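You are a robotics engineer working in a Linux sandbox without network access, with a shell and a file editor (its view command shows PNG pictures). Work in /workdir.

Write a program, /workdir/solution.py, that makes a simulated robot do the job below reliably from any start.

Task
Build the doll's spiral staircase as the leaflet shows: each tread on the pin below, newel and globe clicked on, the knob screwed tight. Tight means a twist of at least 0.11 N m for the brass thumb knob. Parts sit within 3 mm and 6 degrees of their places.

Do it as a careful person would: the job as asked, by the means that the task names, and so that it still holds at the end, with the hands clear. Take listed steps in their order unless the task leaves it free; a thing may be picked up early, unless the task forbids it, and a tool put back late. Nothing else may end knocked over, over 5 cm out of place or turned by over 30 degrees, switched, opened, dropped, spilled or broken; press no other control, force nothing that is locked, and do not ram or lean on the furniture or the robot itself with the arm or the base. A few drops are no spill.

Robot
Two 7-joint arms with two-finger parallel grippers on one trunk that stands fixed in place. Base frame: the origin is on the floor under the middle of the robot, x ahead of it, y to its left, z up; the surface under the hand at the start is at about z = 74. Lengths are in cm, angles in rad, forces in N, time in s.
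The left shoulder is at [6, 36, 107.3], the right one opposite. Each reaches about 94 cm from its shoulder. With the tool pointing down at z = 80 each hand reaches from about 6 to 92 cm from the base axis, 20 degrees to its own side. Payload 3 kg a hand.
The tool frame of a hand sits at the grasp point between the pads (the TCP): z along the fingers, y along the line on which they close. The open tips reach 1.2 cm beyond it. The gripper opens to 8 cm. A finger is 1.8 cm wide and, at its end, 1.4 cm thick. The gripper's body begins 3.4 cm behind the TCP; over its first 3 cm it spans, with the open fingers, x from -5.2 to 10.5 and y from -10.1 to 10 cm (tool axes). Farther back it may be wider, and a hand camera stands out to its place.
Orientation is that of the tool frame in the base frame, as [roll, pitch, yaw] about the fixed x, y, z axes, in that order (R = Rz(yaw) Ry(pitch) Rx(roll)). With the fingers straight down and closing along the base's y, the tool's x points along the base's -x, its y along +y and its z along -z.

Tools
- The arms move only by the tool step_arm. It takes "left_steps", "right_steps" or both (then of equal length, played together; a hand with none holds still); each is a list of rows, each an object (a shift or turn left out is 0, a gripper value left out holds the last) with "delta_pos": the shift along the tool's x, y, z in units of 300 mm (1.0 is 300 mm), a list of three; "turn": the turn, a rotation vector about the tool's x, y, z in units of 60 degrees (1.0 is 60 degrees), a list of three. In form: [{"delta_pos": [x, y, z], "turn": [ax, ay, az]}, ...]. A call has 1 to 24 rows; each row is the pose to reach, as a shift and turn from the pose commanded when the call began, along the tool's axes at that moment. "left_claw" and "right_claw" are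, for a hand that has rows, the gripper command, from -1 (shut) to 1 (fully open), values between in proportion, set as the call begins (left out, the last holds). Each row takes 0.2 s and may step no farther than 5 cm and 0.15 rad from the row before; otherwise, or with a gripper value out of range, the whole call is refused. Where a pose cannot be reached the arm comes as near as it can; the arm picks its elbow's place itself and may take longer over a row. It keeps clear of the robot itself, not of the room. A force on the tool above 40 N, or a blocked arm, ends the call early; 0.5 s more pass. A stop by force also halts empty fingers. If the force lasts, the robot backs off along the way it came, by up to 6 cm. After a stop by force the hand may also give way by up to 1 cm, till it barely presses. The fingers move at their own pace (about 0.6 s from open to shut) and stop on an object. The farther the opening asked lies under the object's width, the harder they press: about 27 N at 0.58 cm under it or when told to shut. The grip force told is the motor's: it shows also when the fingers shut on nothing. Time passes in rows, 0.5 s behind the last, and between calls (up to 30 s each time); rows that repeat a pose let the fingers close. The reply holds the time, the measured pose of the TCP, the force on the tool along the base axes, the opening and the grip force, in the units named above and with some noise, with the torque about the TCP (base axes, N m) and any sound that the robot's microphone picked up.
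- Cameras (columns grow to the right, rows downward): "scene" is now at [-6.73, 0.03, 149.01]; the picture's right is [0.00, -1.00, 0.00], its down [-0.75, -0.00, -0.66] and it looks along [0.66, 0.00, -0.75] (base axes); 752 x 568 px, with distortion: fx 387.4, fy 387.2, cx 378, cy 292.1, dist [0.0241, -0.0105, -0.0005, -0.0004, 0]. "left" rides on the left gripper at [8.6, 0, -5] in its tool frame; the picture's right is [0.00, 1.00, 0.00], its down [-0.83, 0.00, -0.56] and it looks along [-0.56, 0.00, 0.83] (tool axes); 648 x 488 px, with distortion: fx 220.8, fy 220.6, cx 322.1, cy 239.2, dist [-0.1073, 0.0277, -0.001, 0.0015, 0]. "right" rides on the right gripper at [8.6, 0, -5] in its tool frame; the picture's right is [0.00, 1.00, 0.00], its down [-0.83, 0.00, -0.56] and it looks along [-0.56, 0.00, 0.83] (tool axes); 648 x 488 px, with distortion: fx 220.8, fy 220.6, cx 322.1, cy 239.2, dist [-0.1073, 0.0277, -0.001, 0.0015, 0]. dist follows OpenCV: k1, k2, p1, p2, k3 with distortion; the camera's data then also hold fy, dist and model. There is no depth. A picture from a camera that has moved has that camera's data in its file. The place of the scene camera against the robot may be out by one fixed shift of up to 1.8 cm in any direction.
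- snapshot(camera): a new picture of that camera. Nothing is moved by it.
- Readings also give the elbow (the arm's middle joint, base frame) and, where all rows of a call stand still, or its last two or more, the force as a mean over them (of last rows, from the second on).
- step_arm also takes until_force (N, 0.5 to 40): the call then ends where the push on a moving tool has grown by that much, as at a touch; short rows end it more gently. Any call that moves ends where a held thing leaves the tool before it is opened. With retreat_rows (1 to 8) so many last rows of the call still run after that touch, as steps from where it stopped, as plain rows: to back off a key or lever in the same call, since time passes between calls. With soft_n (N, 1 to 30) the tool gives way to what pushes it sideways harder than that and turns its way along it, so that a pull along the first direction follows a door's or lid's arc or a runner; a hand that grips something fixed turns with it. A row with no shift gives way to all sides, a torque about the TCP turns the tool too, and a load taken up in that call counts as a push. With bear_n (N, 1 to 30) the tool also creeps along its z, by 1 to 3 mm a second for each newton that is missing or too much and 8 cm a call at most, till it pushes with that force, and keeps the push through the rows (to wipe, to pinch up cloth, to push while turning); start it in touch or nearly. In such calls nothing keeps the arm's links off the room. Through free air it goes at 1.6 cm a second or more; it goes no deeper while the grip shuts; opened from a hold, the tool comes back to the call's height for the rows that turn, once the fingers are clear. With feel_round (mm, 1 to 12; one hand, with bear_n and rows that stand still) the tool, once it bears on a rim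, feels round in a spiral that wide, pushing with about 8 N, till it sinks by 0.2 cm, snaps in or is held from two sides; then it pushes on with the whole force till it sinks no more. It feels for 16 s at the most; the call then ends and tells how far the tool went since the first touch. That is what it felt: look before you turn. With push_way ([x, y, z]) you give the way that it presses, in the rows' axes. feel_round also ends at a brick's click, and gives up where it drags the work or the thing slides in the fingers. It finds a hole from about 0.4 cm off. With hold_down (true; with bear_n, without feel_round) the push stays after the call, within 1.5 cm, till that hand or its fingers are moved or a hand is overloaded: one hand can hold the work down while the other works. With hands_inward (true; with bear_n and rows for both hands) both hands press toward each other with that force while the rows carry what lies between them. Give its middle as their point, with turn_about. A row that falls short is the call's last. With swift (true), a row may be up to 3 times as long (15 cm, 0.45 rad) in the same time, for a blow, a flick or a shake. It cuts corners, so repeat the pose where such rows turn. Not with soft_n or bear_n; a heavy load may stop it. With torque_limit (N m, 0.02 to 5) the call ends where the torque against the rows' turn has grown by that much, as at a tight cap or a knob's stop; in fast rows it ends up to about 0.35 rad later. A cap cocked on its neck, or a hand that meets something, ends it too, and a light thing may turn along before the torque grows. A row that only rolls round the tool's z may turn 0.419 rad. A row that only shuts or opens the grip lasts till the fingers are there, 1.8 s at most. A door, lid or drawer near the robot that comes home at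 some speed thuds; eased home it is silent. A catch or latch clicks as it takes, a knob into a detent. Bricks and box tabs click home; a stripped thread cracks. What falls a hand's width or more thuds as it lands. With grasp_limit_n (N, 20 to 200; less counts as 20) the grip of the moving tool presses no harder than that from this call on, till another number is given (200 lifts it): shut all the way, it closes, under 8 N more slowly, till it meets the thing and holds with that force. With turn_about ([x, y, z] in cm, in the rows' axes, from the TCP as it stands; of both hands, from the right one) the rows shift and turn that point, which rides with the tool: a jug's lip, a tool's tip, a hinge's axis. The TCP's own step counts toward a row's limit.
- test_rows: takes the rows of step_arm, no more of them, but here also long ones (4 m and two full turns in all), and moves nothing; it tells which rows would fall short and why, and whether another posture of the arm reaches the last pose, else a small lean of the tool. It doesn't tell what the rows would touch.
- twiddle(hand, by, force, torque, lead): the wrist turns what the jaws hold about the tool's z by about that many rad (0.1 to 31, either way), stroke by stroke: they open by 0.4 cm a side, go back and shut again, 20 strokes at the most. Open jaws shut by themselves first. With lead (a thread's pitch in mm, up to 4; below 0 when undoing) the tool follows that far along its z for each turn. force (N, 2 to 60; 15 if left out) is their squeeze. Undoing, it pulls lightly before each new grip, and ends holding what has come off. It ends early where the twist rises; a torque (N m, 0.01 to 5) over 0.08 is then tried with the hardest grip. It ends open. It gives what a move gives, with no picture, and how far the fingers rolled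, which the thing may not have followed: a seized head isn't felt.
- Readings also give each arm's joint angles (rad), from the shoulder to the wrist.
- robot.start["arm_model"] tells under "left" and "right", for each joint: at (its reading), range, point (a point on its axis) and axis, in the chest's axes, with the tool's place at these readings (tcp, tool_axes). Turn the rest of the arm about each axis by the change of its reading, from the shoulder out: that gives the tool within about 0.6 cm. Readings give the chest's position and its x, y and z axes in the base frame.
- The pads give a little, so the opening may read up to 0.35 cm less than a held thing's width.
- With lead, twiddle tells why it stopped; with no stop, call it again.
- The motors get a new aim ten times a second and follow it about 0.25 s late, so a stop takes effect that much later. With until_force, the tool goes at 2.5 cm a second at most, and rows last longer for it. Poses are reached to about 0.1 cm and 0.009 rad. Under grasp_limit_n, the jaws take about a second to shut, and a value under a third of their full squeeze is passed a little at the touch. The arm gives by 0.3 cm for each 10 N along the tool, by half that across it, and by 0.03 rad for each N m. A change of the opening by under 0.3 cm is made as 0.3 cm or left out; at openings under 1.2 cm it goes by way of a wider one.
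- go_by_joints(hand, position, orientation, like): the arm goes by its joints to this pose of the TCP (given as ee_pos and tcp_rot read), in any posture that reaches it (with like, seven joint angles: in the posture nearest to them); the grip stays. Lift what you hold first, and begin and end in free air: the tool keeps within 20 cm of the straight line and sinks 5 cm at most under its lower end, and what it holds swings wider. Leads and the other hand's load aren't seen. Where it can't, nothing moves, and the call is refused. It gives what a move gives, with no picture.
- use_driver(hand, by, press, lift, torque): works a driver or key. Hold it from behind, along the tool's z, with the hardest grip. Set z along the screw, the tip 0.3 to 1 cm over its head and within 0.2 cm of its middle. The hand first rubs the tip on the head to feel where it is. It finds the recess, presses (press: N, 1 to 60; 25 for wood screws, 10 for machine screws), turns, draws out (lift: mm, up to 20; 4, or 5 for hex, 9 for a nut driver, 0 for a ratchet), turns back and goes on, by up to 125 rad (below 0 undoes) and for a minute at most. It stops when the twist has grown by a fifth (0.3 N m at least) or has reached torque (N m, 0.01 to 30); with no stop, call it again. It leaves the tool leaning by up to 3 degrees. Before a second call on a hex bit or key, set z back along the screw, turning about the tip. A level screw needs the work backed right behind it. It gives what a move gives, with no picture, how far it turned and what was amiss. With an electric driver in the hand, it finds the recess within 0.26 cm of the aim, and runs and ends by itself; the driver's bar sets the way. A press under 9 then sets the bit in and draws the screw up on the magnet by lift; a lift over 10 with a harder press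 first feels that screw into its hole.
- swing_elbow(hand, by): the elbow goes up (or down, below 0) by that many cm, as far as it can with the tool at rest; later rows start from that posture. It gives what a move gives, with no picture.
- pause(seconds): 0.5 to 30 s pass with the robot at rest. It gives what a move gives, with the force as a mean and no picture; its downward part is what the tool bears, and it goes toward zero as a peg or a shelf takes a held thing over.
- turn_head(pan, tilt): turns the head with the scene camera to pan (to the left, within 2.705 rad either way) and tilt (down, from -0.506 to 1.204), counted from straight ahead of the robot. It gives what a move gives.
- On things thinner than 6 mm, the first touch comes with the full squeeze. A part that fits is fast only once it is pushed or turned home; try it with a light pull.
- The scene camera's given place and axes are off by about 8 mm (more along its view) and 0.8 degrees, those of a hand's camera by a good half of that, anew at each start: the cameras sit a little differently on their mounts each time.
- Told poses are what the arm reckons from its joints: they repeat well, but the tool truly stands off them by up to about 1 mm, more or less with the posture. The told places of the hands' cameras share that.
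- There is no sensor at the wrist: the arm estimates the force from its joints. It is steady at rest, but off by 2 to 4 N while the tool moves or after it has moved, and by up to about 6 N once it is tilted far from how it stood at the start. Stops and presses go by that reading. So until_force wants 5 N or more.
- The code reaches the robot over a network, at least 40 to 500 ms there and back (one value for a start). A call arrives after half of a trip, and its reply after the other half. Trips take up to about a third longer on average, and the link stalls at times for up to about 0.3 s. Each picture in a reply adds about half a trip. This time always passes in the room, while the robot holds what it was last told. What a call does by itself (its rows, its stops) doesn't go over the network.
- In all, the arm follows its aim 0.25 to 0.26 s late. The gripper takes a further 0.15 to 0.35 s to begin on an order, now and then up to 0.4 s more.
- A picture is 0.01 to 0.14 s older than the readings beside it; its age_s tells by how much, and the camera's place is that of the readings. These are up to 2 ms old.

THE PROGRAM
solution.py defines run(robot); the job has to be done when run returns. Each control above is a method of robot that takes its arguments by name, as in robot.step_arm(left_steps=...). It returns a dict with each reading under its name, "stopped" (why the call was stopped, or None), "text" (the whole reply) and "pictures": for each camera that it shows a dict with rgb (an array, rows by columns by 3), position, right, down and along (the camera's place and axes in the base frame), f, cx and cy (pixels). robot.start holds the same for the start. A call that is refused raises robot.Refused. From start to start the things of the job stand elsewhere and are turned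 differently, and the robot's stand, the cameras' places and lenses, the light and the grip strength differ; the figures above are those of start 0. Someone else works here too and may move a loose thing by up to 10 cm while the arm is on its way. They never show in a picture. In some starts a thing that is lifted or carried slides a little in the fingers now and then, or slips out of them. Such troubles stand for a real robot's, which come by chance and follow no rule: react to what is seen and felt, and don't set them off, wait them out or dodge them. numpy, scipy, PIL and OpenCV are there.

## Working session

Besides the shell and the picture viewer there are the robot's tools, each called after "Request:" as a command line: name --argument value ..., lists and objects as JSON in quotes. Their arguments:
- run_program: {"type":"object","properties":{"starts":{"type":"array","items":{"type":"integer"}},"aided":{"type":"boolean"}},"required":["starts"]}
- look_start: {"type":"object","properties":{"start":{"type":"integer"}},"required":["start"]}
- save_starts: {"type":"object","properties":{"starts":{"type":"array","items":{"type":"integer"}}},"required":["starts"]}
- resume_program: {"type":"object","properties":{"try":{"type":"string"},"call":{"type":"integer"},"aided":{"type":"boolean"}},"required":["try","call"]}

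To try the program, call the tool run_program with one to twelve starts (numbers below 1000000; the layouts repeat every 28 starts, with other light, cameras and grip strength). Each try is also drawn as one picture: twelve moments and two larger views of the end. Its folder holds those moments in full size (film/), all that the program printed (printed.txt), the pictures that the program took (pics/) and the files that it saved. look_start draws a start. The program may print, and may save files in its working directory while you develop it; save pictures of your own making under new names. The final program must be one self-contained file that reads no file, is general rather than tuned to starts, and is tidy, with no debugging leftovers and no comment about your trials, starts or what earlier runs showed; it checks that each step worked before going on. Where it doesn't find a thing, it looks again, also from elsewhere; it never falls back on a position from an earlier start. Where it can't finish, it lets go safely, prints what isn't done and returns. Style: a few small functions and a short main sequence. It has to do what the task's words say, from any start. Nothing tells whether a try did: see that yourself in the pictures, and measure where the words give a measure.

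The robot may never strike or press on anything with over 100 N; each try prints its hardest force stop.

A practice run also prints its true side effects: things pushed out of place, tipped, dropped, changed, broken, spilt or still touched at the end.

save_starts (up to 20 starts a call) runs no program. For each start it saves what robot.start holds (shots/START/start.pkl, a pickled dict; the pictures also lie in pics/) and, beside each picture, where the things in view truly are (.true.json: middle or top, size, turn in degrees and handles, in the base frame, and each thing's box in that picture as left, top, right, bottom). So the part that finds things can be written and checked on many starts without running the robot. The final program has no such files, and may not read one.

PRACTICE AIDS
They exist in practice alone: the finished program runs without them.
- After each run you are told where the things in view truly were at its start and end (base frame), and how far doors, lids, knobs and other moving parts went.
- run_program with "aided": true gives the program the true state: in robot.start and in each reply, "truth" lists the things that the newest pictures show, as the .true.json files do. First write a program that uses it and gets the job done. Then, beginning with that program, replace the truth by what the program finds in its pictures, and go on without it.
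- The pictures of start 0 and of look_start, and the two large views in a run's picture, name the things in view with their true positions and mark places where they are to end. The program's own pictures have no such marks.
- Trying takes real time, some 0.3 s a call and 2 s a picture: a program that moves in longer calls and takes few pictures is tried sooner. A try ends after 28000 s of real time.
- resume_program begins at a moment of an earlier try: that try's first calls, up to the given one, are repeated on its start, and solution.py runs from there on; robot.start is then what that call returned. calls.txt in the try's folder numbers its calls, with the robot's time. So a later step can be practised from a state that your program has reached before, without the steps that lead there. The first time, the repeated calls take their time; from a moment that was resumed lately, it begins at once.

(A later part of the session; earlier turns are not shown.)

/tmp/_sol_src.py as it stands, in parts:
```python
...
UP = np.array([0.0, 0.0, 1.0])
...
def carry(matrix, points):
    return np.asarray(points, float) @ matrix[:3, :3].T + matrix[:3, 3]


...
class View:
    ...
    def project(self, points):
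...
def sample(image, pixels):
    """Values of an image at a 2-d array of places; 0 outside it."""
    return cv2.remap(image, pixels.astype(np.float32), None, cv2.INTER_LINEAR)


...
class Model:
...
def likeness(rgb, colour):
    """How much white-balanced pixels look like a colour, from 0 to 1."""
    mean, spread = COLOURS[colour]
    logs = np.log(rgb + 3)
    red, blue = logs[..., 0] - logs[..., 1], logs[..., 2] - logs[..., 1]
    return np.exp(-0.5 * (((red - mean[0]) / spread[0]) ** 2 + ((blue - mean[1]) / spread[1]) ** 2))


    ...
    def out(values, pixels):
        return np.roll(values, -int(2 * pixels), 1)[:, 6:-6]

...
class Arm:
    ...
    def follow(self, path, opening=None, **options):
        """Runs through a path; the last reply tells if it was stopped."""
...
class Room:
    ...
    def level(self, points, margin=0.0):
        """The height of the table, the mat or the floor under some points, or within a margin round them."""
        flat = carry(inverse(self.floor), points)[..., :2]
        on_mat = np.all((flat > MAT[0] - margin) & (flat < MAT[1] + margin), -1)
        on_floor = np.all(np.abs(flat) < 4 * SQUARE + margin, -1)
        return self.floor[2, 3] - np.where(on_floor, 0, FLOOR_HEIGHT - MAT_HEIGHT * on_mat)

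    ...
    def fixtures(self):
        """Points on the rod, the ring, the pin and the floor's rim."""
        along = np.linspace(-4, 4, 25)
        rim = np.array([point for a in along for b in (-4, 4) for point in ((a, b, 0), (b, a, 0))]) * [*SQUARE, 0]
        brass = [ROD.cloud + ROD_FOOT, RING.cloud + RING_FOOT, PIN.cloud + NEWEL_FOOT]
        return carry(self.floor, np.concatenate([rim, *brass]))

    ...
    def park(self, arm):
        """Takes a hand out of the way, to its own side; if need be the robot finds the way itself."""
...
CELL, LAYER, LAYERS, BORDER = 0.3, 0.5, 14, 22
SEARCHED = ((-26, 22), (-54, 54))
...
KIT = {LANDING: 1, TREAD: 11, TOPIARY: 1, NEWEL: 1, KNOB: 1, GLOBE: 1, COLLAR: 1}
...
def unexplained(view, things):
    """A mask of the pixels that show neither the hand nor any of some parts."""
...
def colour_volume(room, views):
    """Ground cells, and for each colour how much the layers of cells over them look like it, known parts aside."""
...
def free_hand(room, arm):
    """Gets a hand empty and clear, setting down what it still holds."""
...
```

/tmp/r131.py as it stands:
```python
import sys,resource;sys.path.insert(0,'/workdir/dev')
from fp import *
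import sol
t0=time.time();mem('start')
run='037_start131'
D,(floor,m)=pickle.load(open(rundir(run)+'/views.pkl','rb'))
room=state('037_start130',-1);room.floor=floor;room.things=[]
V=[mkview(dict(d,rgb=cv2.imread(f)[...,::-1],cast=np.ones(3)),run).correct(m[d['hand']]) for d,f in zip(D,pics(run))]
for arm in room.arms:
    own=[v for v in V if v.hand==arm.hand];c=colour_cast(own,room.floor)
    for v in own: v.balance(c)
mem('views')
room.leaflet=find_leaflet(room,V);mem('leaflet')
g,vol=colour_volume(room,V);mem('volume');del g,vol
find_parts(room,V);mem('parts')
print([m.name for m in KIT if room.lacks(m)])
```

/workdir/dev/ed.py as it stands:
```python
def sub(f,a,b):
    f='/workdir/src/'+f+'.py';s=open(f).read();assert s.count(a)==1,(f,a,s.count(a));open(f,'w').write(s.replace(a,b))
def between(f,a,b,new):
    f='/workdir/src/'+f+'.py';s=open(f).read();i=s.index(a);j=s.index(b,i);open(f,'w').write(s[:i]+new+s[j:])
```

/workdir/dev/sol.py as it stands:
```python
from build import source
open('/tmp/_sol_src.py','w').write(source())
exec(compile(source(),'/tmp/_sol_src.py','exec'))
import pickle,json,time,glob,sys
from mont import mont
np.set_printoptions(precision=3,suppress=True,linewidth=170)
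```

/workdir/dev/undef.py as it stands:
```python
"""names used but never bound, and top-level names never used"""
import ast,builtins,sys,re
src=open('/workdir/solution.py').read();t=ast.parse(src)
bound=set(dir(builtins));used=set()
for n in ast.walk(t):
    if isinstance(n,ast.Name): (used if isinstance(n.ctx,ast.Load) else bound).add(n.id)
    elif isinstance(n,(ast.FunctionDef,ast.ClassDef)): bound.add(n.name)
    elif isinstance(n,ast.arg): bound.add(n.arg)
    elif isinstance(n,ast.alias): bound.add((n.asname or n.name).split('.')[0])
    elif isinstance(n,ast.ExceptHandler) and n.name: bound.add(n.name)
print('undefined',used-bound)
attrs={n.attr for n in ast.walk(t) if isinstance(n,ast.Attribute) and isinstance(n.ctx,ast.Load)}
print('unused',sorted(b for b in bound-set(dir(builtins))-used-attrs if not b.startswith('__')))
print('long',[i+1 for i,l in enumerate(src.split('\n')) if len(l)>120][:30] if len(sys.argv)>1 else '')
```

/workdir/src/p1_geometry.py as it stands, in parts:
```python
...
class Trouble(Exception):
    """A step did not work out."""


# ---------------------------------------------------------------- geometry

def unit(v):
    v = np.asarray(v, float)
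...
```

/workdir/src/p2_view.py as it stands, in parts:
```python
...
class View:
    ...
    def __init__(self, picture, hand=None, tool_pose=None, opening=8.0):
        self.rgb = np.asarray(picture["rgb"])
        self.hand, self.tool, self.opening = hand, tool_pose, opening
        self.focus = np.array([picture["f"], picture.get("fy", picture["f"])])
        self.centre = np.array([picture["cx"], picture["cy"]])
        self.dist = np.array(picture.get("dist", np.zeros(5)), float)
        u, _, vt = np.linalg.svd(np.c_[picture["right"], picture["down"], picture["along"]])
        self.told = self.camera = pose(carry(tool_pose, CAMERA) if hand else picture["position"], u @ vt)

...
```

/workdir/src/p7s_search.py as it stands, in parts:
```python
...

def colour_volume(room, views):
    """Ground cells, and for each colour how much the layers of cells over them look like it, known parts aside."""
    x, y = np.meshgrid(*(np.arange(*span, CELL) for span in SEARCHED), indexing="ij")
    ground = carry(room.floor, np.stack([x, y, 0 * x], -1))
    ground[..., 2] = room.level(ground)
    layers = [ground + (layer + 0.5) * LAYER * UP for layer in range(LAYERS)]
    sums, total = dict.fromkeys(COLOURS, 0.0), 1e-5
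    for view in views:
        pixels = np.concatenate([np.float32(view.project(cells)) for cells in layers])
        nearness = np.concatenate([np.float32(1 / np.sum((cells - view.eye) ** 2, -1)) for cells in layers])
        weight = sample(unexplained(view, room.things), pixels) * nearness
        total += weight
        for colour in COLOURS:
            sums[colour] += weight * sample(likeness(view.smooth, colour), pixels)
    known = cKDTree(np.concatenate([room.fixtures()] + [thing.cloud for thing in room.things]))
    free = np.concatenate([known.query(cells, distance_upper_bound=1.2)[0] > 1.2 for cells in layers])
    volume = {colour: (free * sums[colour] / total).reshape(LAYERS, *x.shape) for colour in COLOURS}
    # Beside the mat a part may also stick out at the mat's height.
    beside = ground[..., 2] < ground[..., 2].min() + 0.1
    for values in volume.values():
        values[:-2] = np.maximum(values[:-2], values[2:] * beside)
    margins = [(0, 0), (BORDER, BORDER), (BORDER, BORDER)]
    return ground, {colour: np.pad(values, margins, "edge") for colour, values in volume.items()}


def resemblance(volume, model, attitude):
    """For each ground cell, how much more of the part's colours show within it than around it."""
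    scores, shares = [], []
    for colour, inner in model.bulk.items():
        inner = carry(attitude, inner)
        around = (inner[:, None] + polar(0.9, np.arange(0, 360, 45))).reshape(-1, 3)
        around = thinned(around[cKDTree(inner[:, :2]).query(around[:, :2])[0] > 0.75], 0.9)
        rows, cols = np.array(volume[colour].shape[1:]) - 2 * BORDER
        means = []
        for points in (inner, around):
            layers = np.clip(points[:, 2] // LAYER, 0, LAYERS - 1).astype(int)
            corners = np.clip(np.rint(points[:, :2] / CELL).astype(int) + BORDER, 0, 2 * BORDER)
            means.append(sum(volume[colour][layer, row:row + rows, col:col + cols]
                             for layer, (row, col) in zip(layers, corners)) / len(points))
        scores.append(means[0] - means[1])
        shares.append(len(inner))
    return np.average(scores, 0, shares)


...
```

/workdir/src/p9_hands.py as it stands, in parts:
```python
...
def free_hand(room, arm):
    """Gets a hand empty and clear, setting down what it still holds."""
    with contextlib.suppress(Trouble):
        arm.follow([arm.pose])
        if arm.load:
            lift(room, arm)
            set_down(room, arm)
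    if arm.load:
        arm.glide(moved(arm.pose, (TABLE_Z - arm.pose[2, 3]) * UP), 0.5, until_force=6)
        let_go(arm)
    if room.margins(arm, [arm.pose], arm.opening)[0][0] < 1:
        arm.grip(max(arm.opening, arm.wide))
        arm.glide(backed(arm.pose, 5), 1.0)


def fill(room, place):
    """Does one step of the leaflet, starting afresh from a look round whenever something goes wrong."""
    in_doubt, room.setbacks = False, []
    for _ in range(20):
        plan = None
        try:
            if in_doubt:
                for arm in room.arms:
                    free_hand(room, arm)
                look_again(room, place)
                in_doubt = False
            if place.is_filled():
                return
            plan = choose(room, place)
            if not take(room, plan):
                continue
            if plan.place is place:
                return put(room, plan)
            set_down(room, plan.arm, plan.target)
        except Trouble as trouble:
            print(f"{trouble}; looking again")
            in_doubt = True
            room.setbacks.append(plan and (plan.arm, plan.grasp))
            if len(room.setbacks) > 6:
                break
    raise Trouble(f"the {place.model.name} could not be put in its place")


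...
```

```bash
cd /workdir; cat > /tmp/e2.py <<'E'
import sys;sys.path.insert(0,'/workdir/dev')
from ed import *
between('p7s_search','def colour_volume','def resemblance','''def colour_volume(room, views):
    """Ground cells, and how much the layers of cells over them look like each colour of the parts still lacking."""
    x, y = np.meshgrid(*(np.arange(*span, CELL) for span in SEARCHED), indexing="ij")
    ground = carry(room.floor, np.stack([x, y, 0 * x], -1))
    ground[..., 2] = room.level(ground)
    layers = [ground + (layer + 0.5) * LAYER * UP for layer in range(LAYERS)]
    volume, total = {colour: 0.0 for model in filter(room.lacks, KIT) for colour in model.bulk}, 1e-5
    for view in views:
        pixels = np.concatenate([np.float32(view.project(cells)) for cells in layers])
        nearness = np.concatenate([np.float32(1 / np.sum((cells - view.eye) ** 2, -1)) for cells in layers])
        weight = sample(unexplained(view, room.things), pixels) * nearness
        total += weight
        for colour in volume:
            volume[colour] += weight * sample(likeness(view.smooth, colour), pixels)
    known = cKDTree(np.concatenate([room.fixtures()] + [thing.cloud for thing in room.things]))
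    free = np.concatenate([known.query(cells, distance_upper_bound=1.2)[0] > 1.2 for cells in layers])
    # Beside the mat a part may also stick out at the mat's height.
    beside = ground[..., 2] < ground[..., 2].min() + 0.1
    for colour in volume:
        values = (free * volume[colour] / total).reshape(LAYERS, *x.shape)
        values[:-2] = np.maximum(values[:-2], values[2:] * beside)
        volume[colour] = np.pad(values, [(0, 0), (BORDER, BORDER), (BORDER, BORDER)], "edge")
    return ground, volume


''')
sub('p1_geometry','''    """A step did not work out."""
''','''    """A step did not work out."""


# A picture or a fit that makes no sense is treated like a step that did not work out.
MISHAPS = (Trouble, ValueError, cv2.error)
''')
sub('p9_hands','''        except Trouble as trouble:
            print(f"{trouble}; looking again")''','''        except MISHAPS as trouble:
            print(f"{trouble}; looking again")''')
sub('p9_hands','''    except Trouble as trouble:
        missing =''','''    except MISHAPS as trouble:
        missing =''')
sub('p9_hands','''        with contextlib.suppress(Trouble):
            free_hand(room, arm)
            room.park(arm)''','''        with contextlib.suppress(*MISHAPS):
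            free_hand(room, arm)
            room.park(arm)''')
sub('p9_hands','''    with contextlib.suppress(Trouble):
        arm.follow([arm.pose])''','''    with contextlib.suppress(*MISHAPS):
        arm.follow([arm.pose])''')
E
python /tmp/e2.py; (OMP_NUM_THREADS=1 python /tmp/r131.py &  cd dev; OMP_NUM_THREADS=1 python fp.py 037_start130; wait); cat dev/build.py
```

```text
start maxrss MB 118 now 98 0
views maxrss MB 201 now 201 0
leaflet maxrss MB 226 now 200 3
volume maxrss MB 277 now 278 5
037_start130 lacks [] top e0.06 L0 q0.75 | kno e0.08 L0 q0.68 | new e0.08 L0 q0.61 | glo e0.00 L0 q0.71 | col e0.05 L0 q0.64 | tre e0.08 L17 q0.47 | lan e0.09 L0 q0.43 | tre e0.03 L22 q0.43 45
parts maxrss MB 280 now 211 54
[]
import glob,sys
def source(*extra):
    s='\n\n\n'.join(open(f).read().strip() for f in sorted(glob.glob('/workdir/src/p*.py')))+'\n'
    for e in extra: s+='\n\n'+open(e if e.startswith('/') else '/workdir/dev/'+e).read()
    return s
if __name__=='__main__':
    s=source(*sys.argv[1:]).rstrip()+'\n';compile(s,'solution','exec')
    open('/workdir/solution.py','w').write(s)
```

```bash
cd /workdir; sed -i 's/self.rgb = np.asarray(picture\["rgb"\])/self.rgb = np.asarray(picture["rgb"], np.uint8)/' src/p2_view.py; python dev/build.py; python dev/undef.py x; grep -n "np.uint8)" solution.py; wc solution.py; tail -25 solution.py; cp -r src /tmp/src_038; python -c "
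for s in (140,142,146,152,154,157,159,160,161,163,165,167): print(s,s%28)"
```

```text
undefined set()
unused ['_']
long []
118:        self.rgb = np.asarray(picture["rgb"], np.uint8)
465:    canvas = np.zeros(np.ceil(size[::-1] * zoom).astype(int), np.uint8)
 1971 12090 95306 solution.py
        except Trouble as trouble:
            print(f"{trouble}; trying again")
            for arm in room.arms:
                free_hand(room, arm)
    raise Trouble("the knob could not be screwed tight")


def run(robot):
    room = Room(robot)
    try:
        get_bearings(room)
        steps = list(places(room))
        room.finished = [Thing(place.model, place.pose) for place in steps]
        for place in steps:
            fill(room, place)
        tighten(room)
        print("The staircase stands and its knob is tight.")
    except MISHAPS as trouble:
        missing = {model.name: count - sum(thing.placed and thing.model is model for thing in room.things)
                   for model, count in KIT.items()}
        print(f"Not done: {trouble}. The knob is not tight; not in place:", {k: n for k, n in missing.items() if n})
    for arm in room.arms if room.floor is not None else ():
        with contextlib.suppress(*MISHAPS):
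            free_hand(room, arm)
            room.park(arm)
140 0
142 2
146 6
152 12
154 14
157 17
159 19
160 20
161 21
163 23
165 25
167 27
```

Request:
run_program --starts '[140,142,143,144,146,152,153,154,157,159,160,161]'

```text
start 140: the program ran to its end; ended at 1765 s after 755 calls; force stops 0; side effects: none; picture: runs/038_start140/film.png
truly, at the start (base frame, cm): stair tread middle [48.5, 18.1, 78.7], turned -17.0 degrees; stair tread middle [62.2, -34.1, 78.7], turned -79.0 degrees; stair tread middle [49.1, 31.5, 78.7], turned -83.0 degrees; stair tread middle [48.8, -27.2, 78.7], turned 23.0 degrees; stair tread middle [59.2, 20.9, 78.7], turned -105.0 degrees; stair tread middle [58.3, -14.0, 78.7], turned -63.0 degrees; stair tread middle [58.6, 40.5, 78.7], turned 178.0 degrees; stair tread middle [44.2, -38.3, 78.5], turned 64.0 degrees; stair tread middle [68.8, 18.2, 78.7], turned 16.0 degrees; stair tread middle [69.3, -14.5, 78.7], turned 71.0 degrees; stair tread middle [70.9, 32.5, 78.7], turned 60.0 degrees; wide landing middle [71.6, -33.2, 78.7], turned -109.0 degrees; wooden collar middle [53.3, 4.2, 75.9], turned -150.0 degrees; tiny bay topiary middle [59.3, -24.0, 77.4], turned -22.0 degrees; brass thumb knob middle [59.1, 33.1, 76.2], turned 56.0 degrees; newel post middle [48.8, 1.4, 78.4], turned -90.0 degrees
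truly, at the end (base frame, cm): stair tread middle [67.8, -1.2, 84.7], turned -89.0 degrees; stair tread middle [66.6, 5.6, 92.7], turned 59.0 degrees; stair tread middle [69.8, 1.7, 87.9], turned -29.0 degrees; stair tread middle [68.3, 4.9, 91.1], turned 29.0 degrees; stair tread middle [69.1, 0.0, 86.3], turned -59.0 degrees; stair tread middle [64.8, 5.3, 94.3], turned 88.0 degrees; stair tread middle [66.0, -1.5, 83.2], turned -119.0 degrees; stair tread middle [64.3, -0.9, 81.6], turned -149.0 degrees; stair tread middle [69.4, 3.5, 89.5], turned 0.0 degrees; stair tread middle [63.1, 0.5, 80.1], turned 180.0 degrees; stair tread middle [63.3, 4.2, 96.0], turned 118.0 degrees; wide landing middle [62.0, 1.5, 97.6], turned 147.0 degrees; wooden collar middle [66.2, 2.0, 96.6], turned -107.0 degrees; tiny bay topiary middle [72.4, 9.9, 78.8], turned 4.0 degrees; brass thumb knob middle [66.2, 2.0, 99.0], turned 52.0 degrees; newel post middle [57.7, 4.6, 79.8], turned -119.0 degrees
the tread has slipped out of the fingers; looking again
the collar has slipped out of the fingers; looking again
The staircase stands and its knob is tight.

start 142: the program ran to its end; ended at 2662 s after 1244 calls; force stops 1, the hardest at 43 N; side effects: none; picture: runs/038_start142/film.png
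truly, at the start (base frame, cm): stair tread middle [49.7, 21.6, 78.7], turned -177.0 degrees; stair tread middle [49.1, -8.6, 78.7], turned -108.0 degrees; stair tread middle [52.8, 41.0, 78.7], turned -78.0 degrees; stair tread middle [45.9, -31.9, 78.7], turned -178.0 degrees; stair tread middle [60.1, 21.3, 78.7], turned 91.0 degrees; stair tread middle [59.0, -15.4, 78.7], turned 105.0 degrees; stair tread middle [60.9, 39.0, 78.7], turned -88.0 degrees; stair tread middle [56.9, -29.4, 78.7], turned -36.0 degrees; stair tread middle [70.3, 21.1, 78.7], turned 11.0 degrees; stair tread middle [46.6, -19.7, 78.7], turned -159.0 degrees; stair tread middle [73.0, 37.2, 78.7], turned 44.0 degrees; wide landing middle [74.2, -28.6, 78.7], turned 84.0 degrees; wooden collar middle [50.5, 10.0, 75.9], turned 141.0 degrees; tiny bay topiary middle [66.4, -29.1, 77.4], turned -39.0 degrees; brass thumb knob middle [60.2, 30.1, 76.2], turned 35.0 degrees; newel post middle [48.8, 1.4, 78.4], turned -90.0 degrees
truly, at the end (base frame, cm): stair tread middle [57.8, -14.7, 87.9], turned -61.0 degrees; stair tread middle [51.5, -12.2, 80.1], turned 149.0 degrees; stair tread middle [54.6, -16.1, 84.7], turned -121.0 degrees; stair tread middle [57.1, -9.7, 92.7], turned 28.0 degrees; stair tread middle [52.9, -15.5, 83.2], turned -151.0 degrees; stair tread middle [55.4, -9.0, 94.4], turned 59.0 degrees; stair tread middle [56.4, -15.9, 86.3], turned -91.0 degrees; stair tread middle [51.8, -14.1, 81.6], turned 179.0 degrees; stair tread middle [58.5, -13.0, 89.5], turned -32.0 degrees; stair tread middle [58.3, -11.2, 91.1], turned -2.0 degrees; stair tread middle [53.5, -9.3, 96.0], turned 89.0 degrees; wide landing middle [74.2, -28.6, 78.7], turned 84.0 degrees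; wooden collar middle [50.5, 10.0, 75.9], turned 141.0 degrees; tiny bay topiary middle [64.2, -9.1, 78.8], turned 8.0 degrees; brass thumb knob middle [60.2, 30.1, 76.2], turned 35.0 degrees; newel post middle [49.0, -6.0, 79.8], turned -117.0 degrees
the globe does not sit right yet; looking again
no loose globe is in sight; looking again
the tread does not go down into its place; looking again
no loose landing is in sight; looking again
no loose landing is in sight; looking again
no loose landing is in sight; looking again
no loose landing is in sight; looking again
no loose landing is in sight; looking again
no loose landing is in sight; looking again
no loose landing is in sight; looking again
Not done: the landing could not be put in its place. The knob is not tight; not in place: {'landing': 1, 'knob': 1, 'collar': 1}

start 143: the program ran to its end; ended at 1294 s after 595 calls; force stops 0; side effects: none; picture: runs/038_start143/film.png
truly, at the start (base frame, cm): stair tread middle [36.5, 18.0, 78.7], turned -87.0 degrees; stair tread middle [39.4, -11.7, 78.7], turned -105.0 degrees; stair tread middle [38.4, 41.2, 78.7], turned 5.0 degrees; stair tread middle [39.4, -23.4, 78.7], turned -105.0 degrees; stair tread middle [49.3, 22.0, 78.7], turned 5.0 degrees; stair tread middle [50.7, -13.0, 78.7], turned 77.0 degrees; stair tread middle [50.8, 42.4, 78.7], turned -112.0 degrees; stair tread middle [49.2, -23.4, 78.7], turned -105.0 degrees; stair tread middle [60.0, 23.1, 78.7], turned 99.0 degrees; stair tread middle [60.7, -8.9, 78.7], turned 117.0 degrees; stair tread middle [59.8, 43.6, 78.7], turned -98.0 degrees; wide landing middle [65.6, -26.7, 78.7], turned 98.0 degrees; wooden collar middle [34.7, 2.9, 75.9], turned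 172.0 degrees; tiny bay topiary middle [32.9, -21.0, 76.5], turned 148.0 degrees; brass thumb knob middle [42.9, 15.6, 76.2], turned 55.0 degrees; newel post middle [38.8, 6.4, 78.4], turned -90.0 degrees
truly, at the end (base frame, cm): stair tread middle [53.4, 9.2, 96.0], turned 118.0 degrees; stair tread middle [54.2, 4.1, 81.6], turned -150.0 degrees; stair tread middle [57.8, 3.8, 84.7], turned -89.0 degrees; stair tread middle [58.3, 10.0, 91.1], turned 30.0 degrees; stair tread middle [59.5, 8.5, 89.5], turned 0.0 degrees; stair tread middle [59.2, 5.0, 86.3], turned -59.0 degrees; stair tread middle [54.8, 10.3, 94.3], turned 88.0 degrees; stair tread middle [53.1, 5.5, 80.1], turned 180.0 degrees; stair tread middle [56.0, 3.5, 83.2], turned -120.0 degrees; stair tread middle [59.8, 6.7, 87.9], turned -30.0 degrees; stair tread middle [56.6, 10.6, 92.7], turned 59.0 degrees; wide landing middle [52.0, 6.5, 97.6], turned 147.0 degrees; wooden collar middle [56.2, 7.0, 96.6], turned -113.0 degrees; tiny bay topiary middle [62.4, 14.8, 78.8], turned -42.0 degrees; brass thumb knob middle [56.2, 7.0, 99.0], turned 94.0 degrees; newel post middle [47.7, 9.6, 79.8], turned -6.0 degrees
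The staircase stands and its knob is tight.

start 144: the program ran to its end; ended at 1600 s after 621 calls; force stops 0; side effects: none; picture: runs/038_start144/film.png
truly, at the start (base frame, cm): stair tread middle [46.5, 4.9, 78.0], turned 70.0 degrees; stair tread middle [56.5, -28.7, 78.7], turned 88.0 degrees; stair tread middle [51.3, 27.0, 78.7], turned -151.0 degrees; stair tread middle [50.4, -44.6, 78.7], turned -36.0 degrees; stair tread middle [60.5, 10.9, 78.7], turned -26.0 degrees; stair tread middle [64.2, -26.7, 78.7], turned -105.0 degrees; stair tread middle [64.0, 23.1, 78.7], turned 60.0 degrees; stair tread middle [63.5, -40.5, 78.7], turned -59.0 degrees; stair tread middle [63.5, 33.0, 78.2], turned -6.0 degrees; stair tread middle [76.8, -24.1, 78.7], turned -102.0 degrees; stair tread middle [74.6, 21.6, 78.7], turned -51.0 degrees; wide landing middle [78.8, -37.8, 78.7], turned -143.0 degrees; wooden collar middle [58.1, -13.5, 75.9], turned -11.0 degrees; tiny bay topiary middle [55.7, 1.1, 77.4], turned -107.0 degrees; brass thumb knob middle [47.6, -23.9, 75.3], turned -93.0 degrees; newel post middle [53.8, -8.6, 78.4], turned -90.0 degrees
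truly, at the end (base frame, cm): stair tread middle [68.2, -9.6, 80.1], turned -180.0 degrees; stair tread middle [74.8, -8.3, 87.9], turned -29.0 degrees; stair tread middle [74.5, -6.5, 89.5], turned 1.0 degrees; stair tread middle [71.1, -11.6, 83.2], turned -119.0 degrees; stair tread middle [69.3, -11.0, 81.6], turned -149.0 degrees; stair tread middle [73.3, -5.1, 91.1], turned 30.0 degrees; stair tread middle [71.6, -4.5, 92.7], turned 59.0 degrees; stair tread middle [74.2, -10.0, 86.3], turned -59.0 degrees; stair tread middle [72.9, -11.2, 84.7], turned -89.0 degrees; stair tread middle [68.4, -5.9, 96.0], turned 118.0 degrees; stair tread middle [69.9, -4.7, 94.3], turned 88.0 degrees; wide landing middle [67.1, -8.5, 97.6], turned 147.0 degrees; wooden collar middle [71.3, -8.0, 96.6], turned -56.0 degrees; tiny bay topiary middle [77.5, -0.3, 78.8], turned -1.0 degrees; brass thumb knob middle [71.3, -8.0, 99.0], turned -61.0 degrees; newel post middle [62.8, -5.5, 79.8], turned -121.0 degrees
the tread has slipped out of the fingers; looking again
The staircase stands and its knob is tight.

start 146: the program ran to its end; ended at 1797 s after 734 calls; force stops 0; side effects: none; picture: runs/038_start146/film.png
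truly, at the start (base frame, cm): stair tread middle [49.0, 5.4, 78.7], turned -176.0 degrees; stair tread middle [45.4, -29.7, 78.7], turned -153.0 degrees; stair tread middle [48.5, 29.0, 77.9], turned -23.0 degrees; stair tread middle [46.8, -49.0, 78.7], turned -93.0 degrees; stair tread middle [59.2, 5.9, 78.7], turned -105.0 degrees; stair tread middle [58.3, -30.0, 78.7], turned -174.0 degrees; stair tread middle [59.3, 28.0, 78.4], turned -120.0 degrees; stair tread middle [59.2, -43.4, 78.7], turned -105.0 degrees; stair tread middle [69.0, 5.9, 78.7], turned -105.0 degrees; stair tread middle [69.0, -31.7, 78.7], turned -105.0 degrees; stair tread middle [71.2, 17.3, 78.7], turned -101.0 degrees; wide landing middle [74.4, -50.9, 78.7], turned 8.0 degrees; wooden collar middle [45.6, -16.1, 75.9], turned -86.0 degrees; tiny bay topiary middle [66.3, -42.2, 77.4], turned 179.0 degrees; brass thumb knob middle [42.8, -22.6, 75.3], turned 161.0 degrees; newel post middle [48.8, -13.6, 78.4], turned -90.0 degrees
truly, at the end (base frame, cm): stair tread middle [49.8, -7.1, 78.7], turned 1.0 degrees; stair tread middle [45.4, -29.7, 78.7], turned -153.0 degrees; stair tread middle [48.5, 29.0, 77.9], turned -23.0 degrees; stair tread middle [46.8, -49.0, 78.7], turned -93.0 degrees; stair tread middle [59.2, 5.9, 78.7], turned -105.0 degrees; stair tread middle [58.3, -30.0, 78.7], turned -174.0 degrees; stair tread middle [59.3, 28.0, 78.4], turned -120.0 degrees; stair tread middle [59.2, -43.4, 78.7], turned -105.0 degrees; stair tread middle [69.0, 5.9, 78.7], turned -105.0 degrees; stair tread middle [69.0, -31.7, 78.7], turned -105.0 degrees; stair tread middle [71.2, 17.3, 78.7], turned -101.0 degrees; wide landing middle [74.4, -50.9, 78.7], turned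 8.0 degrees; wooden collar middle [45.6, -16.1, 75.9], turned -86.0 degrees; tiny bay topiary middle [72.5, -5.2, 78.8], turned -84.0 degrees; brass thumb knob middle [49.9, 17.1, 76.2], turned -83.0 degrees; newel post middle [57.7, -10.4, 79.8], turned -19.0 degrees
the globe does not sit right yet; looking again
no loose globe is in sight; looking again
no loose globe is in sight; looking again
no loose globe is in sight; looking again
no loose globe is in sight; looking again
no loose globe is in sight; looking again
no loose globe is in sight; looking again
Not done: the globe could not be put in its place. The knob is not tight; not in place: {'landing': 1, 'tread': 11, 'knob': 1, 'globe': 1, 'collar': 1}

start 152: the program ran to its end; ended at 2309 s after 1026 calls; force stops 0; side effects: none; picture: runs/038_start152/film.png
truly, at the start (base frame, cm): stair tread middle [56.2, 10.9, 78.7], turned 175.0 degrees; stair tread middle [59.4, -26.7, 78.7], turned -105.0 degrees; stair tread middle [57.2, 23.7, 78.7], turned 139.0 degrees; stair tread middle [62.3, -36.7, 78.7], turned 89.0 degrees; stair tread middle [69.2, 10.9, 78.7], turned -105.0 degrees; stair tread middle [69.2, -26.7, 78.7], turned -105.0 degrees; stair tread middle [67.8, 21.8, 78.7], turned 66.0 degrees; stair tread middle [81.7, -38.7, 78.7], turned -10.0 degrees; stair tread middle [55.9, -1.8, 78.7], turned 22.0 degrees; stair tread middle [76.6, -29.7, 78.7], turned -95.0 degrees; stair tread middle [86.6, 25.2, 78.7], turned -171.0 degrees; wide landing middle [81.2, -48.6, 78.5], turned 71.0 degrees; wooden collar middle [63.1, 3.6, 75.9], turned -121.0 degrees; tiny bay topiary middle [61.4, -46.8, 77.4], turned -155.0 degrees; brass thumb knob middle [62.8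, -12.1, 76.2], turned 1.0 degrees; newel post middle [58.8, -8.6, 78.4], turned -90.0 degrees
truly, at the end (base frame, cm): stair tread middle [77.8, -11.2, 84.7], turned -90.0 degrees; stair tread middle [76.6, -4.4, 92.7], turned 60.0 degrees; stair tread middle [79.8, -8.3, 87.9], turned -30.0 degrees; stair tread middle [74.8, -4.7, 94.4], turned 89.0 degrees; stair tread middle [74.3, -10.9, 81.6], turned -150.0 degrees; stair tread middle [78.3, -5.1, 91.1], turned 30.0 degrees; stair tread middle [79.5, -6.5, 89.5], turned 0.0 degrees; stair tread middle [76.0, -11.5, 83.2], turned -120.0 degrees; stair tread middle [73.1, -9.5, 80.1], turned -180.0 degrees; stair tread middle [79.1, -10.1, 86.3], turned -60.0 degrees; stair tread middle [73.4, -5.8, 96.0], turned 119.0 degrees; wide landing middle [72.0, -8.5, 97.6], turned 148.0 degrees; tiny bay topiary middle [82.5, -0.2, 78.8], turned 54.0 degrees; brass thumb knob middle [76.2, -8.0, 99.0], turned -3.0 degrees; newel post middle [67.7, -5.4, 79.8], turned -80.0 degrees; lamp globe middle [67.7, -5.4, 83.5], turned -21.0 degrees
the tread does not go down into its place; looking again
the tread does not go down into its place; looking again
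the tread sits too far askew in the fingers; looking again
the knob is not where it should be; looking again
The staircase stands and its knob is tight.

start 153: the program ran to its end; ended at 1453 s after 640 calls; force stops 0; side effects: none; picture: runs/038_start153/film.png
truly, at the start (base frame, cm): stair tread middle [57.2, 15.3, 78.7], turned -63.0 degrees; stair tread middle [59.9, -17.9, 78.7], turned -13.0 degrees; stair tread middle [56.0, 33.0, 78.7], turned -120.0 degrees; stair tread middle [56.5, -40.1, 78.7], turned -65.0 degrees; stair tread middle [69.2, 15.9, 78.7], turned -105.0 degrees; stair tread middle [69.2, -21.7, 78.7], turned -105.0 degrees; stair tread middle [69.2, 27.6, 78.7], turned -105.0 degrees; stair tread middle [67.6, -40.1, 78.7], turned -11.0 degrees; stair tread middle [80.7, 16.7, 78.7], turned 160.0 degrees; stair tread middle [78.6, -24.3, 78.7], turned 168.0 degrees; stair tread middle [88.8, 29.3, 78.2], turned -153.0 degrees; wide landing middle [79.6, -34.6, 78.7], turned 130.0 degrees; wooden collar middle [63.3, 35.4, 75.9], turned 17.0 degrees; tiny bay topiary middle [52.7, -28.1, 76.5], turned 46.0 degrees; brass thumb knob middle [60.7, 6.8, 76.2], turned 153.0 degrees; newel post middle [58.8, -3.6, 78.4], turned -90.0 degrees
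truly, at the end (base frame, cm): stair tread middle [77.8, -6.3, 84.7], turned -89.0 degrees; stair tread middle [73.1, -4.5, 80.1], turned 179.0 degrees; stair tread middle [79.8, -3.4, 87.9], turned -30.0 degrees; stair tread middle [74.3, -6.0, 81.6], turned -150.0 degrees; stair tread middle [79.2, -5.1, 86.3], turned -59.0 degrees; stair tread middle [78.4, -0.1, 91.1], turned 29.0 degrees; stair tread middle [76.7, 0.5, 92.7], turned 59.0 degrees; stair tread middle [76.0, -6.6, 83.2], turned -120.0 degrees; stair tread middle [79.5, -1.6, 89.5], turned 0.0 degrees; stair tread middle [74.9, 0.3, 94.4], turned 88.0 degrees; stair tread middle [73.5, -0.8, 96.0], turned 117.0 degrees; wide landing middle [72.1, -3.5, 97.6], turned 147.0 degrees; wooden collar middle [76.3, -3.1, 96.6], turned 125.0 degrees; tiny bay topiary middle [82.5, 4.7, 78.8], turned 59.0 degrees; brass thumb knob middle [76.3, -3.1, 99.0], turned -145.0 degrees; newel post middle [67.8, -0.4, 79.8], turned -78.0 degrees
The staircase stands and its knob is tight.

start 154: the program ran to its end; ended at 1675 s after 720 calls; force stops 0; side effects: none; picture: runs/038_start154/film.png
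truly, at the start (base frame, cm): stair tread middle [59.4, 15.9, 78.7], turned -105.0 degrees; stair tread middle [58.1, -13.8, 78.7], turned 159.0 degrees; stair tread middle [57.5, 26.7, 78.7], turned 3.0 degrees; stair tread middle [62.0, -38.7, 78.7], turned -112.0 degrees; stair tread middle [87.9, 29.3, 78.3], turned -82.0 degrees; stair tread middle [69.1, -22.5, 78.7], turned -120.0 degrees; stair tread middle [66.8, 38.3, 78.1], turned -14.0 degrees; stair tread middle [73.4, -32.7, 78.7], turned -167.0 degrees; stair tread middle [79.0, 15.9, 78.7], turned -105.0 degrees; stair tread middle [79.2, -21.3, 78.7], turned -165.0 degrees; stair tread middle [77.9, 31.6, 78.7], turned -65.0 degrees; wide landing middle [83.5, -42.3, 78.7], turned 176.0 degrees; wooden collar middle [55.1, 3.6, 75.9], turned -19.0 degrees; tiny bay topiary middle [63.1, 5.5, 77.4], turned -2.0 degrees; brass thumb knob middle [52.7, 11.8, 75.6], turned -92.0 degrees; newel post middle [58.8, -3.6, 78.4], turned -90.0 degrees
truly, at the end (base frame, cm): stair tread middle [74.3, -6.1, 81.6], turned -149.0 degrees; stair tread middle [73.2, -4.6, 80.1], turned -180.0 degrees; stair tread middle [79.5, -1.6, 89.5], turned 0.0 degrees; stair tread middle [79.8, -3.4, 87.9], turned -29.0 degrees; stair tread middle [76.7, 0.4, 92.7], turned 59.0 degrees; stair tread middle [74.9, 0.2, 94.3], turned 88.0 degrees; stair tread middle [76.0, -6.7, 83.2], turned -119.0 degrees; stair tread middle [79.2, -5.1, 86.3], turned -59.0 degrees; stair tread middle [78.3, -0.2, 91.1], turned 30.0 degrees; stair tread middle [73.4, -0.9, 96.0], turned 118.0 degrees; stair tread middle [77.8, -6.3, 84.7], turned -90.0 degrees; wide landing middle [72.1, -3.7, 97.6], turned 148.0 degrees; wooden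 collar middle [76.3, -3.1, 96.6], turned -145.0 degrees; tiny bay topiary middle [82.4, 4.7, 78.8], turned 129.0 degrees; brass thumb knob middle [76.3, -3.1, 99.0], turned 49.0 degrees; newel post middle [67.7, -0.6, 79.8], turned 13.0 degrees
the globe is not where it should be; looking again
The staircase stands and its knob is tight.

start 157: the program ran to its end; ended at 1608 s after 611 calls; force stops 0; side effects: none; picture: runs/038_start157/film.png
truly, at the start (base frame, cm): stair tread middle [59.4, 10.9, 78.7], turned -105.0 degrees; stair tread middle [56.5, -24.8, 78.7], turned 175.0 degrees; stair tread middle [54.6, 23.9, 78.7], turned -94.0 degrees; stair tread middle [54.8, -40.3, 78.7], turned 64.0 degrees; stair tread middle [67.4, 7.8, 78.7], turned 92.0 degrees; stair tread middle [69.4, -23.4, 78.7], turned -92.0 degrees; stair tread middle [65.5, 23.8, 78.7], turned 98.0 degrees; stair tread middle [66.2, -45.0, 78.7], turned 3.0 degrees; stair tread middle [78.5, 12.6, 78.7], turned 10.0 degrees; stair tread middle [78.8, -25.7, 78.7], turned 65.0 degrees; stair tread middle [79.7, 22.9, 78.7], turned 109.0 degrees; wide landing middle [88.6, -41.0, 78.3], turned -171.0 degrees; wooden collar middle [52.3, -6.9, 74.8], turned -92.0 degrees; tiny bay topiary middle [54.6, -2.9, 77.4], turned -76.0 degrees; brass thumb knob middle [84.5, 4.8, 76.2], turned 105.0 degrees; newel post middle [58.8, -8.6, 78.4], turned -90.0 degrees
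truly, at the end (base frame, cm): stair tread middle [77.8, -11.2, 84.7], turned -90.0 degrees; stair tread middle [74.3, -10.9, 81.6], turned -150.0 degrees; stair tread middle [79.2, -10.0, 86.3], turned -60.0 degrees; stair tread middle [76.0, -11.5, 83.2], turned -120.0 degrees; stair tread middle [79.5, -6.5, 89.5], turned 0.0 degrees; stair tread middle [73.4, -5.8, 96.0], turned 118.0 degrees; stair tread middle [78.3, -5.0, 91.1], turned 30.0 degrees; stair tread middle [79.8, -8.4, 87.9], turned -30.0 degrees; stair tread middle [76.6, -4.4, 92.7], turned 59.0 degrees; stair tread middle [73.1, -9.5, 80.1], turned 180.0 degrees; stair tread middle [74.9, -4.7, 94.3], turned 88.0 degrees; wide landing middle [72.1, -8.5, 97.6], turned 148.0 degrees; wooden collar middle [76.3, -8.0, 96.6], turned 65.0 degrees; tiny bay topiary middle [82.4, -0.2, 78.8], turned -48.0 degrees; brass thumb knob middle [76.3, -8.0, 99.0], turned 72.0 degrees; newel post middle [67.8, -5.4, 79.8], turned -94.0 degrees
The staircase stands and its knob is tight.

start 159: the program ran to its end; ended at 1234 s after 575 calls; force stops 0; side effects: none; picture: runs/038_start159/film.png
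truly, at the start (base frame, cm): stair tread middle [46.1, 23.2, 78.7], turned -147.0 degrees; stair tread middle [46.1, -4.8, 78.7], turned -25.0 degrees; stair tread middle [48.9, 33.5, 78.7], turned -75.0 degrees; stair tread middle [44.8, -32.4, 78.7], turned 28.0 degrees; stair tread middle [57.9, 26.4, 78.7], turned -54.0 degrees; stair tread middle [60.7, -27.7, 78.7], turned 150.0 degrees; stair tread middle [58.6, 39.2, 78.7], turned -124.0 degrees; stair tread middle [73.0, -36.4, 78.7], turned -117.0 degrees; stair tread middle [71.1, 16.4, 78.7], turned -170.0 degrees; stair tread middle [72.4, -21.5, 78.7], turned 86.0 degrees; stair tread middle [73.8, 35.3, 78.7], turned 149.0 degrees; wide landing middle [58.0, -38.7, 78.4], turned 179.0 degrees; wooden collar middle [50.2, -10.9, 75.9], turned 82.0 degrees; tiny bay topiary middle [66.5, -15.4, 77.4], turned -169.0 degrees; brass thumb knob middle [48.8, -24.2, 76.2], turned -159.0 degrees; newel post middle [48.8, 1.4, 78.4], turned -90.0 degrees
truly, at the end (base frame, cm): stair tread middle [68.4, 4.9, 91.1], turned 29.0 degrees; stair tread middle [64.9, 5.3, 94.3], turned 88.0 degrees; stair tread middle [69.5, 3.5, 89.5], turned -1.0 degrees; stair tread middle [63.1, 0.5, 80.1], turned 180.0 degrees; stair tread middle [69.2, -0.1, 86.3], turned -60.0 degrees; stair tread middle [64.3, -0.9, 81.6], turned -150.0 degrees; stair tread middle [69.8, 1.6, 87.9], turned -31.0 degrees; stair tread middle [63.4, 4.2, 96.0], turned 118.0 degrees; stair tread middle [67.7, -1.2, 84.7], turned -91.0 degrees; stair tread middle [66.7, 5.6, 92.7], turned 59.0 degrees; stair tread middle [65.9, -1.5, 83.2], turned -120.0 degrees; wide landing middle [62.0, 1.5, 97.6], turned 147.0 degrees; wooden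 collar middle [66.2, 2.0, 96.6], turned 139.0 degrees; tiny bay topiary middle [72.4, 9.8, 78.8], turned 158.0 degrees; brass thumb knob middle [66.2, 2.0, 99.0], turned -163.0 degrees; newel post middle [57.7, 4.6, 79.8], turned -78.0 degrees
The staircase stands and its knob is tight.

start 160: the program ran to its end; ended at 1409 s after 665 calls; force stops 0; side effects: none; picture: runs/038_start160/film.png
truly, at the start (base frame, cm): stair tread middle [55.1, -0.2, 78.7], turned 176.0 degrees; stair tread middle [55.8, -33.8, 78.7], turned 59.0 degrees; stair tread middle [55.0, 13.5, 78.7], turned -97.0 degrees; stair tread middle [55.6, -46.9, 78.7], turned 93.0 degrees; stair tread middle [67.3, 8.2, 78.7], turned 86.0 degrees; stair tread middle [69.2, -31.7, 78.7], turned -105.0 degrees; stair tread middle [70.6, 17.9, 78.7], turned -4.0 degrees; stair tread middle [62.6, -46.2, 78.7], turned -95.0 degrees; stair tread middle [79.0, 5.9, 78.7], turned -105.0 degrees; stair tread middle [79.9, -30.2, 78.7], turned 135.0 degrees; stair tread middle [85.0, 18.3, 78.7], turned -68.0 degrees; wide landing middle [79.4, -46.8, 78.7], turned -117.0 degrees; wooden collar middle [63.7, -22.0, 75.9], turned -115.0 degrees; tiny bay topiary middle [62.9, -0.2, 77.4], turned 25.0 degrees; brass thumb knob middle [58.3, -6.0, 76.2], turned -79.0 degrees; newel post middle [58.8, -13.6, 78.4], turned -90.0 degrees
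truly, at the end (base frame, cm): stair tread middle [73.1, -14.5, 80.1], turned -180.0 degrees; stair tread middle [74.3, -15.9, 81.6], turned -149.0 degrees; stair tread middle [76.1, -16.5, 83.2], turned -119.0 degrees; stair tread middle [79.2, -15.0, 86.3], turned -59.0 degrees; stair tread middle [79.5, -11.5, 89.5], turned 0.0 degrees; stair tread middle [73.4, -10.8, 96.0], turned 118.0 degrees; stair tread middle [76.6, -9.4, 92.7], turned 59.0 degrees; stair tread middle [77.8, -16.2, 84.7], turned -89.0 degrees; stair tread middle [79.8, -13.3, 87.9], turned -29.0 degrees; stair tread middle [74.9, -9.7, 94.3], turned 88.0 degrees; stair tread middle [78.3, -10.1, 91.1], turned 29.0 degrees; wide landing middle [72.0, -13.5, 97.6], turned 147.0 degrees; wooden collar middle [76.2, -13.0, 96.6], turned -147.0 degrees; tiny bay topiary middle [82.5, -5.2, 78.8], turned 127.0 degrees; brass thumb knob middle [76.2, -13.0, 99.0], turned -42.0 degrees; newel post middle [67.7, -10.4, 79.8], turned -95.0 degrees
The staircase stands and its knob is tight.

start 161: the program ran to its end; ended at 1595 s after 716 calls; force stops 0; side effects: none; picture: runs/038_start161/film.png
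truly, at the start (base frame, cm): stair tread middle [54.8, 6.7, 78.7], turned -115.0 degrees; stair tread middle [56.3, -37.7, 78.7], turned -169.0 degrees; stair tread middle [57.3, 25.8, 78.7], turned -151.0 degrees; stair tread middle [54.5, -49.7, 77.9], turned 139.0 degrees; stair tread middle [67.8, 7.6, 78.7], turned -9.0 degrees; stair tread middle [67.4, -29.4, 78.7], turned 151.0 degrees; stair tread middle [66.6, 25.6, 78.7], turned 77.0 degrees; stair tread middle [67.1, -48.5, 78.4], turned -174.0 degrees; stair tread middle [79.0, 10.9, 78.7], turned -105.0 degrees; stair tread middle [79.0, -26.7, 78.7], turned -105.0 degrees; stair tread middle [78.0, 22.6, 78.7], turned 122.0 degrees; wide landing middle [79.1, -43.5, 78.7], turned -151.0 degrees; wooden collar middle [56.7, -0.3, 75.9], turned -169.0 degrees; tiny bay topiary middle [62.2, -19.2, 77.4], turned 0.0 degrees; brass thumb knob middle [52.6, -5.2, 75.5], turned 127.0 degrees; newel post middle [58.8, -8.6, 78.4], turned -90.0 degrees
truly, at the end (base frame, cm): stair tread middle [76.0, -11.6, 83.2], turned -119.0 degrees; stair tread middle [73.1, -9.6, 80.1], turned -180.0 degrees; stair tread middle [76.6, -4.5, 92.7], turned 59.0 degrees; stair tread middle [77.8, -11.2, 84.7], turned -89.0 degrees; stair tread middle [78.3, -5.1, 91.1], turned 29.0 degrees; stair tread middle [74.3, -11.0, 81.6], turned -149.0 degrees; stair tread middle [74.8, -4.7, 94.3], turned 88.0 degrees; stair tread middle [79.2, -10.1, 86.3], turned -59.0 degrees; stair tread middle [79.8, -8.3, 87.9], turned -29.0 degrees; stair tread middle [73.4, -5.9, 96.0], turned 118.0 degrees; stair tread middle [79.5, -6.6, 89.5], turned 0.0 degrees; wide landing middle [72.0, -8.5, 97.6], turned 147.0 degrees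; wooden collar middle [76.2, -8.0, 96.6], turned 125.0 degrees; tiny bay topiary middle [82.5, -0.3, 78.8], turned -39.0 degrees; brass thumb knob middle [76.2, -8.0, 99.0], turned -8.0 degrees; newel post middle [67.7, -5.5, 79.8], turned -77.0 degrees
the tread does not show in the fingers; looking again
The staircase stands and its knob is tight.
```

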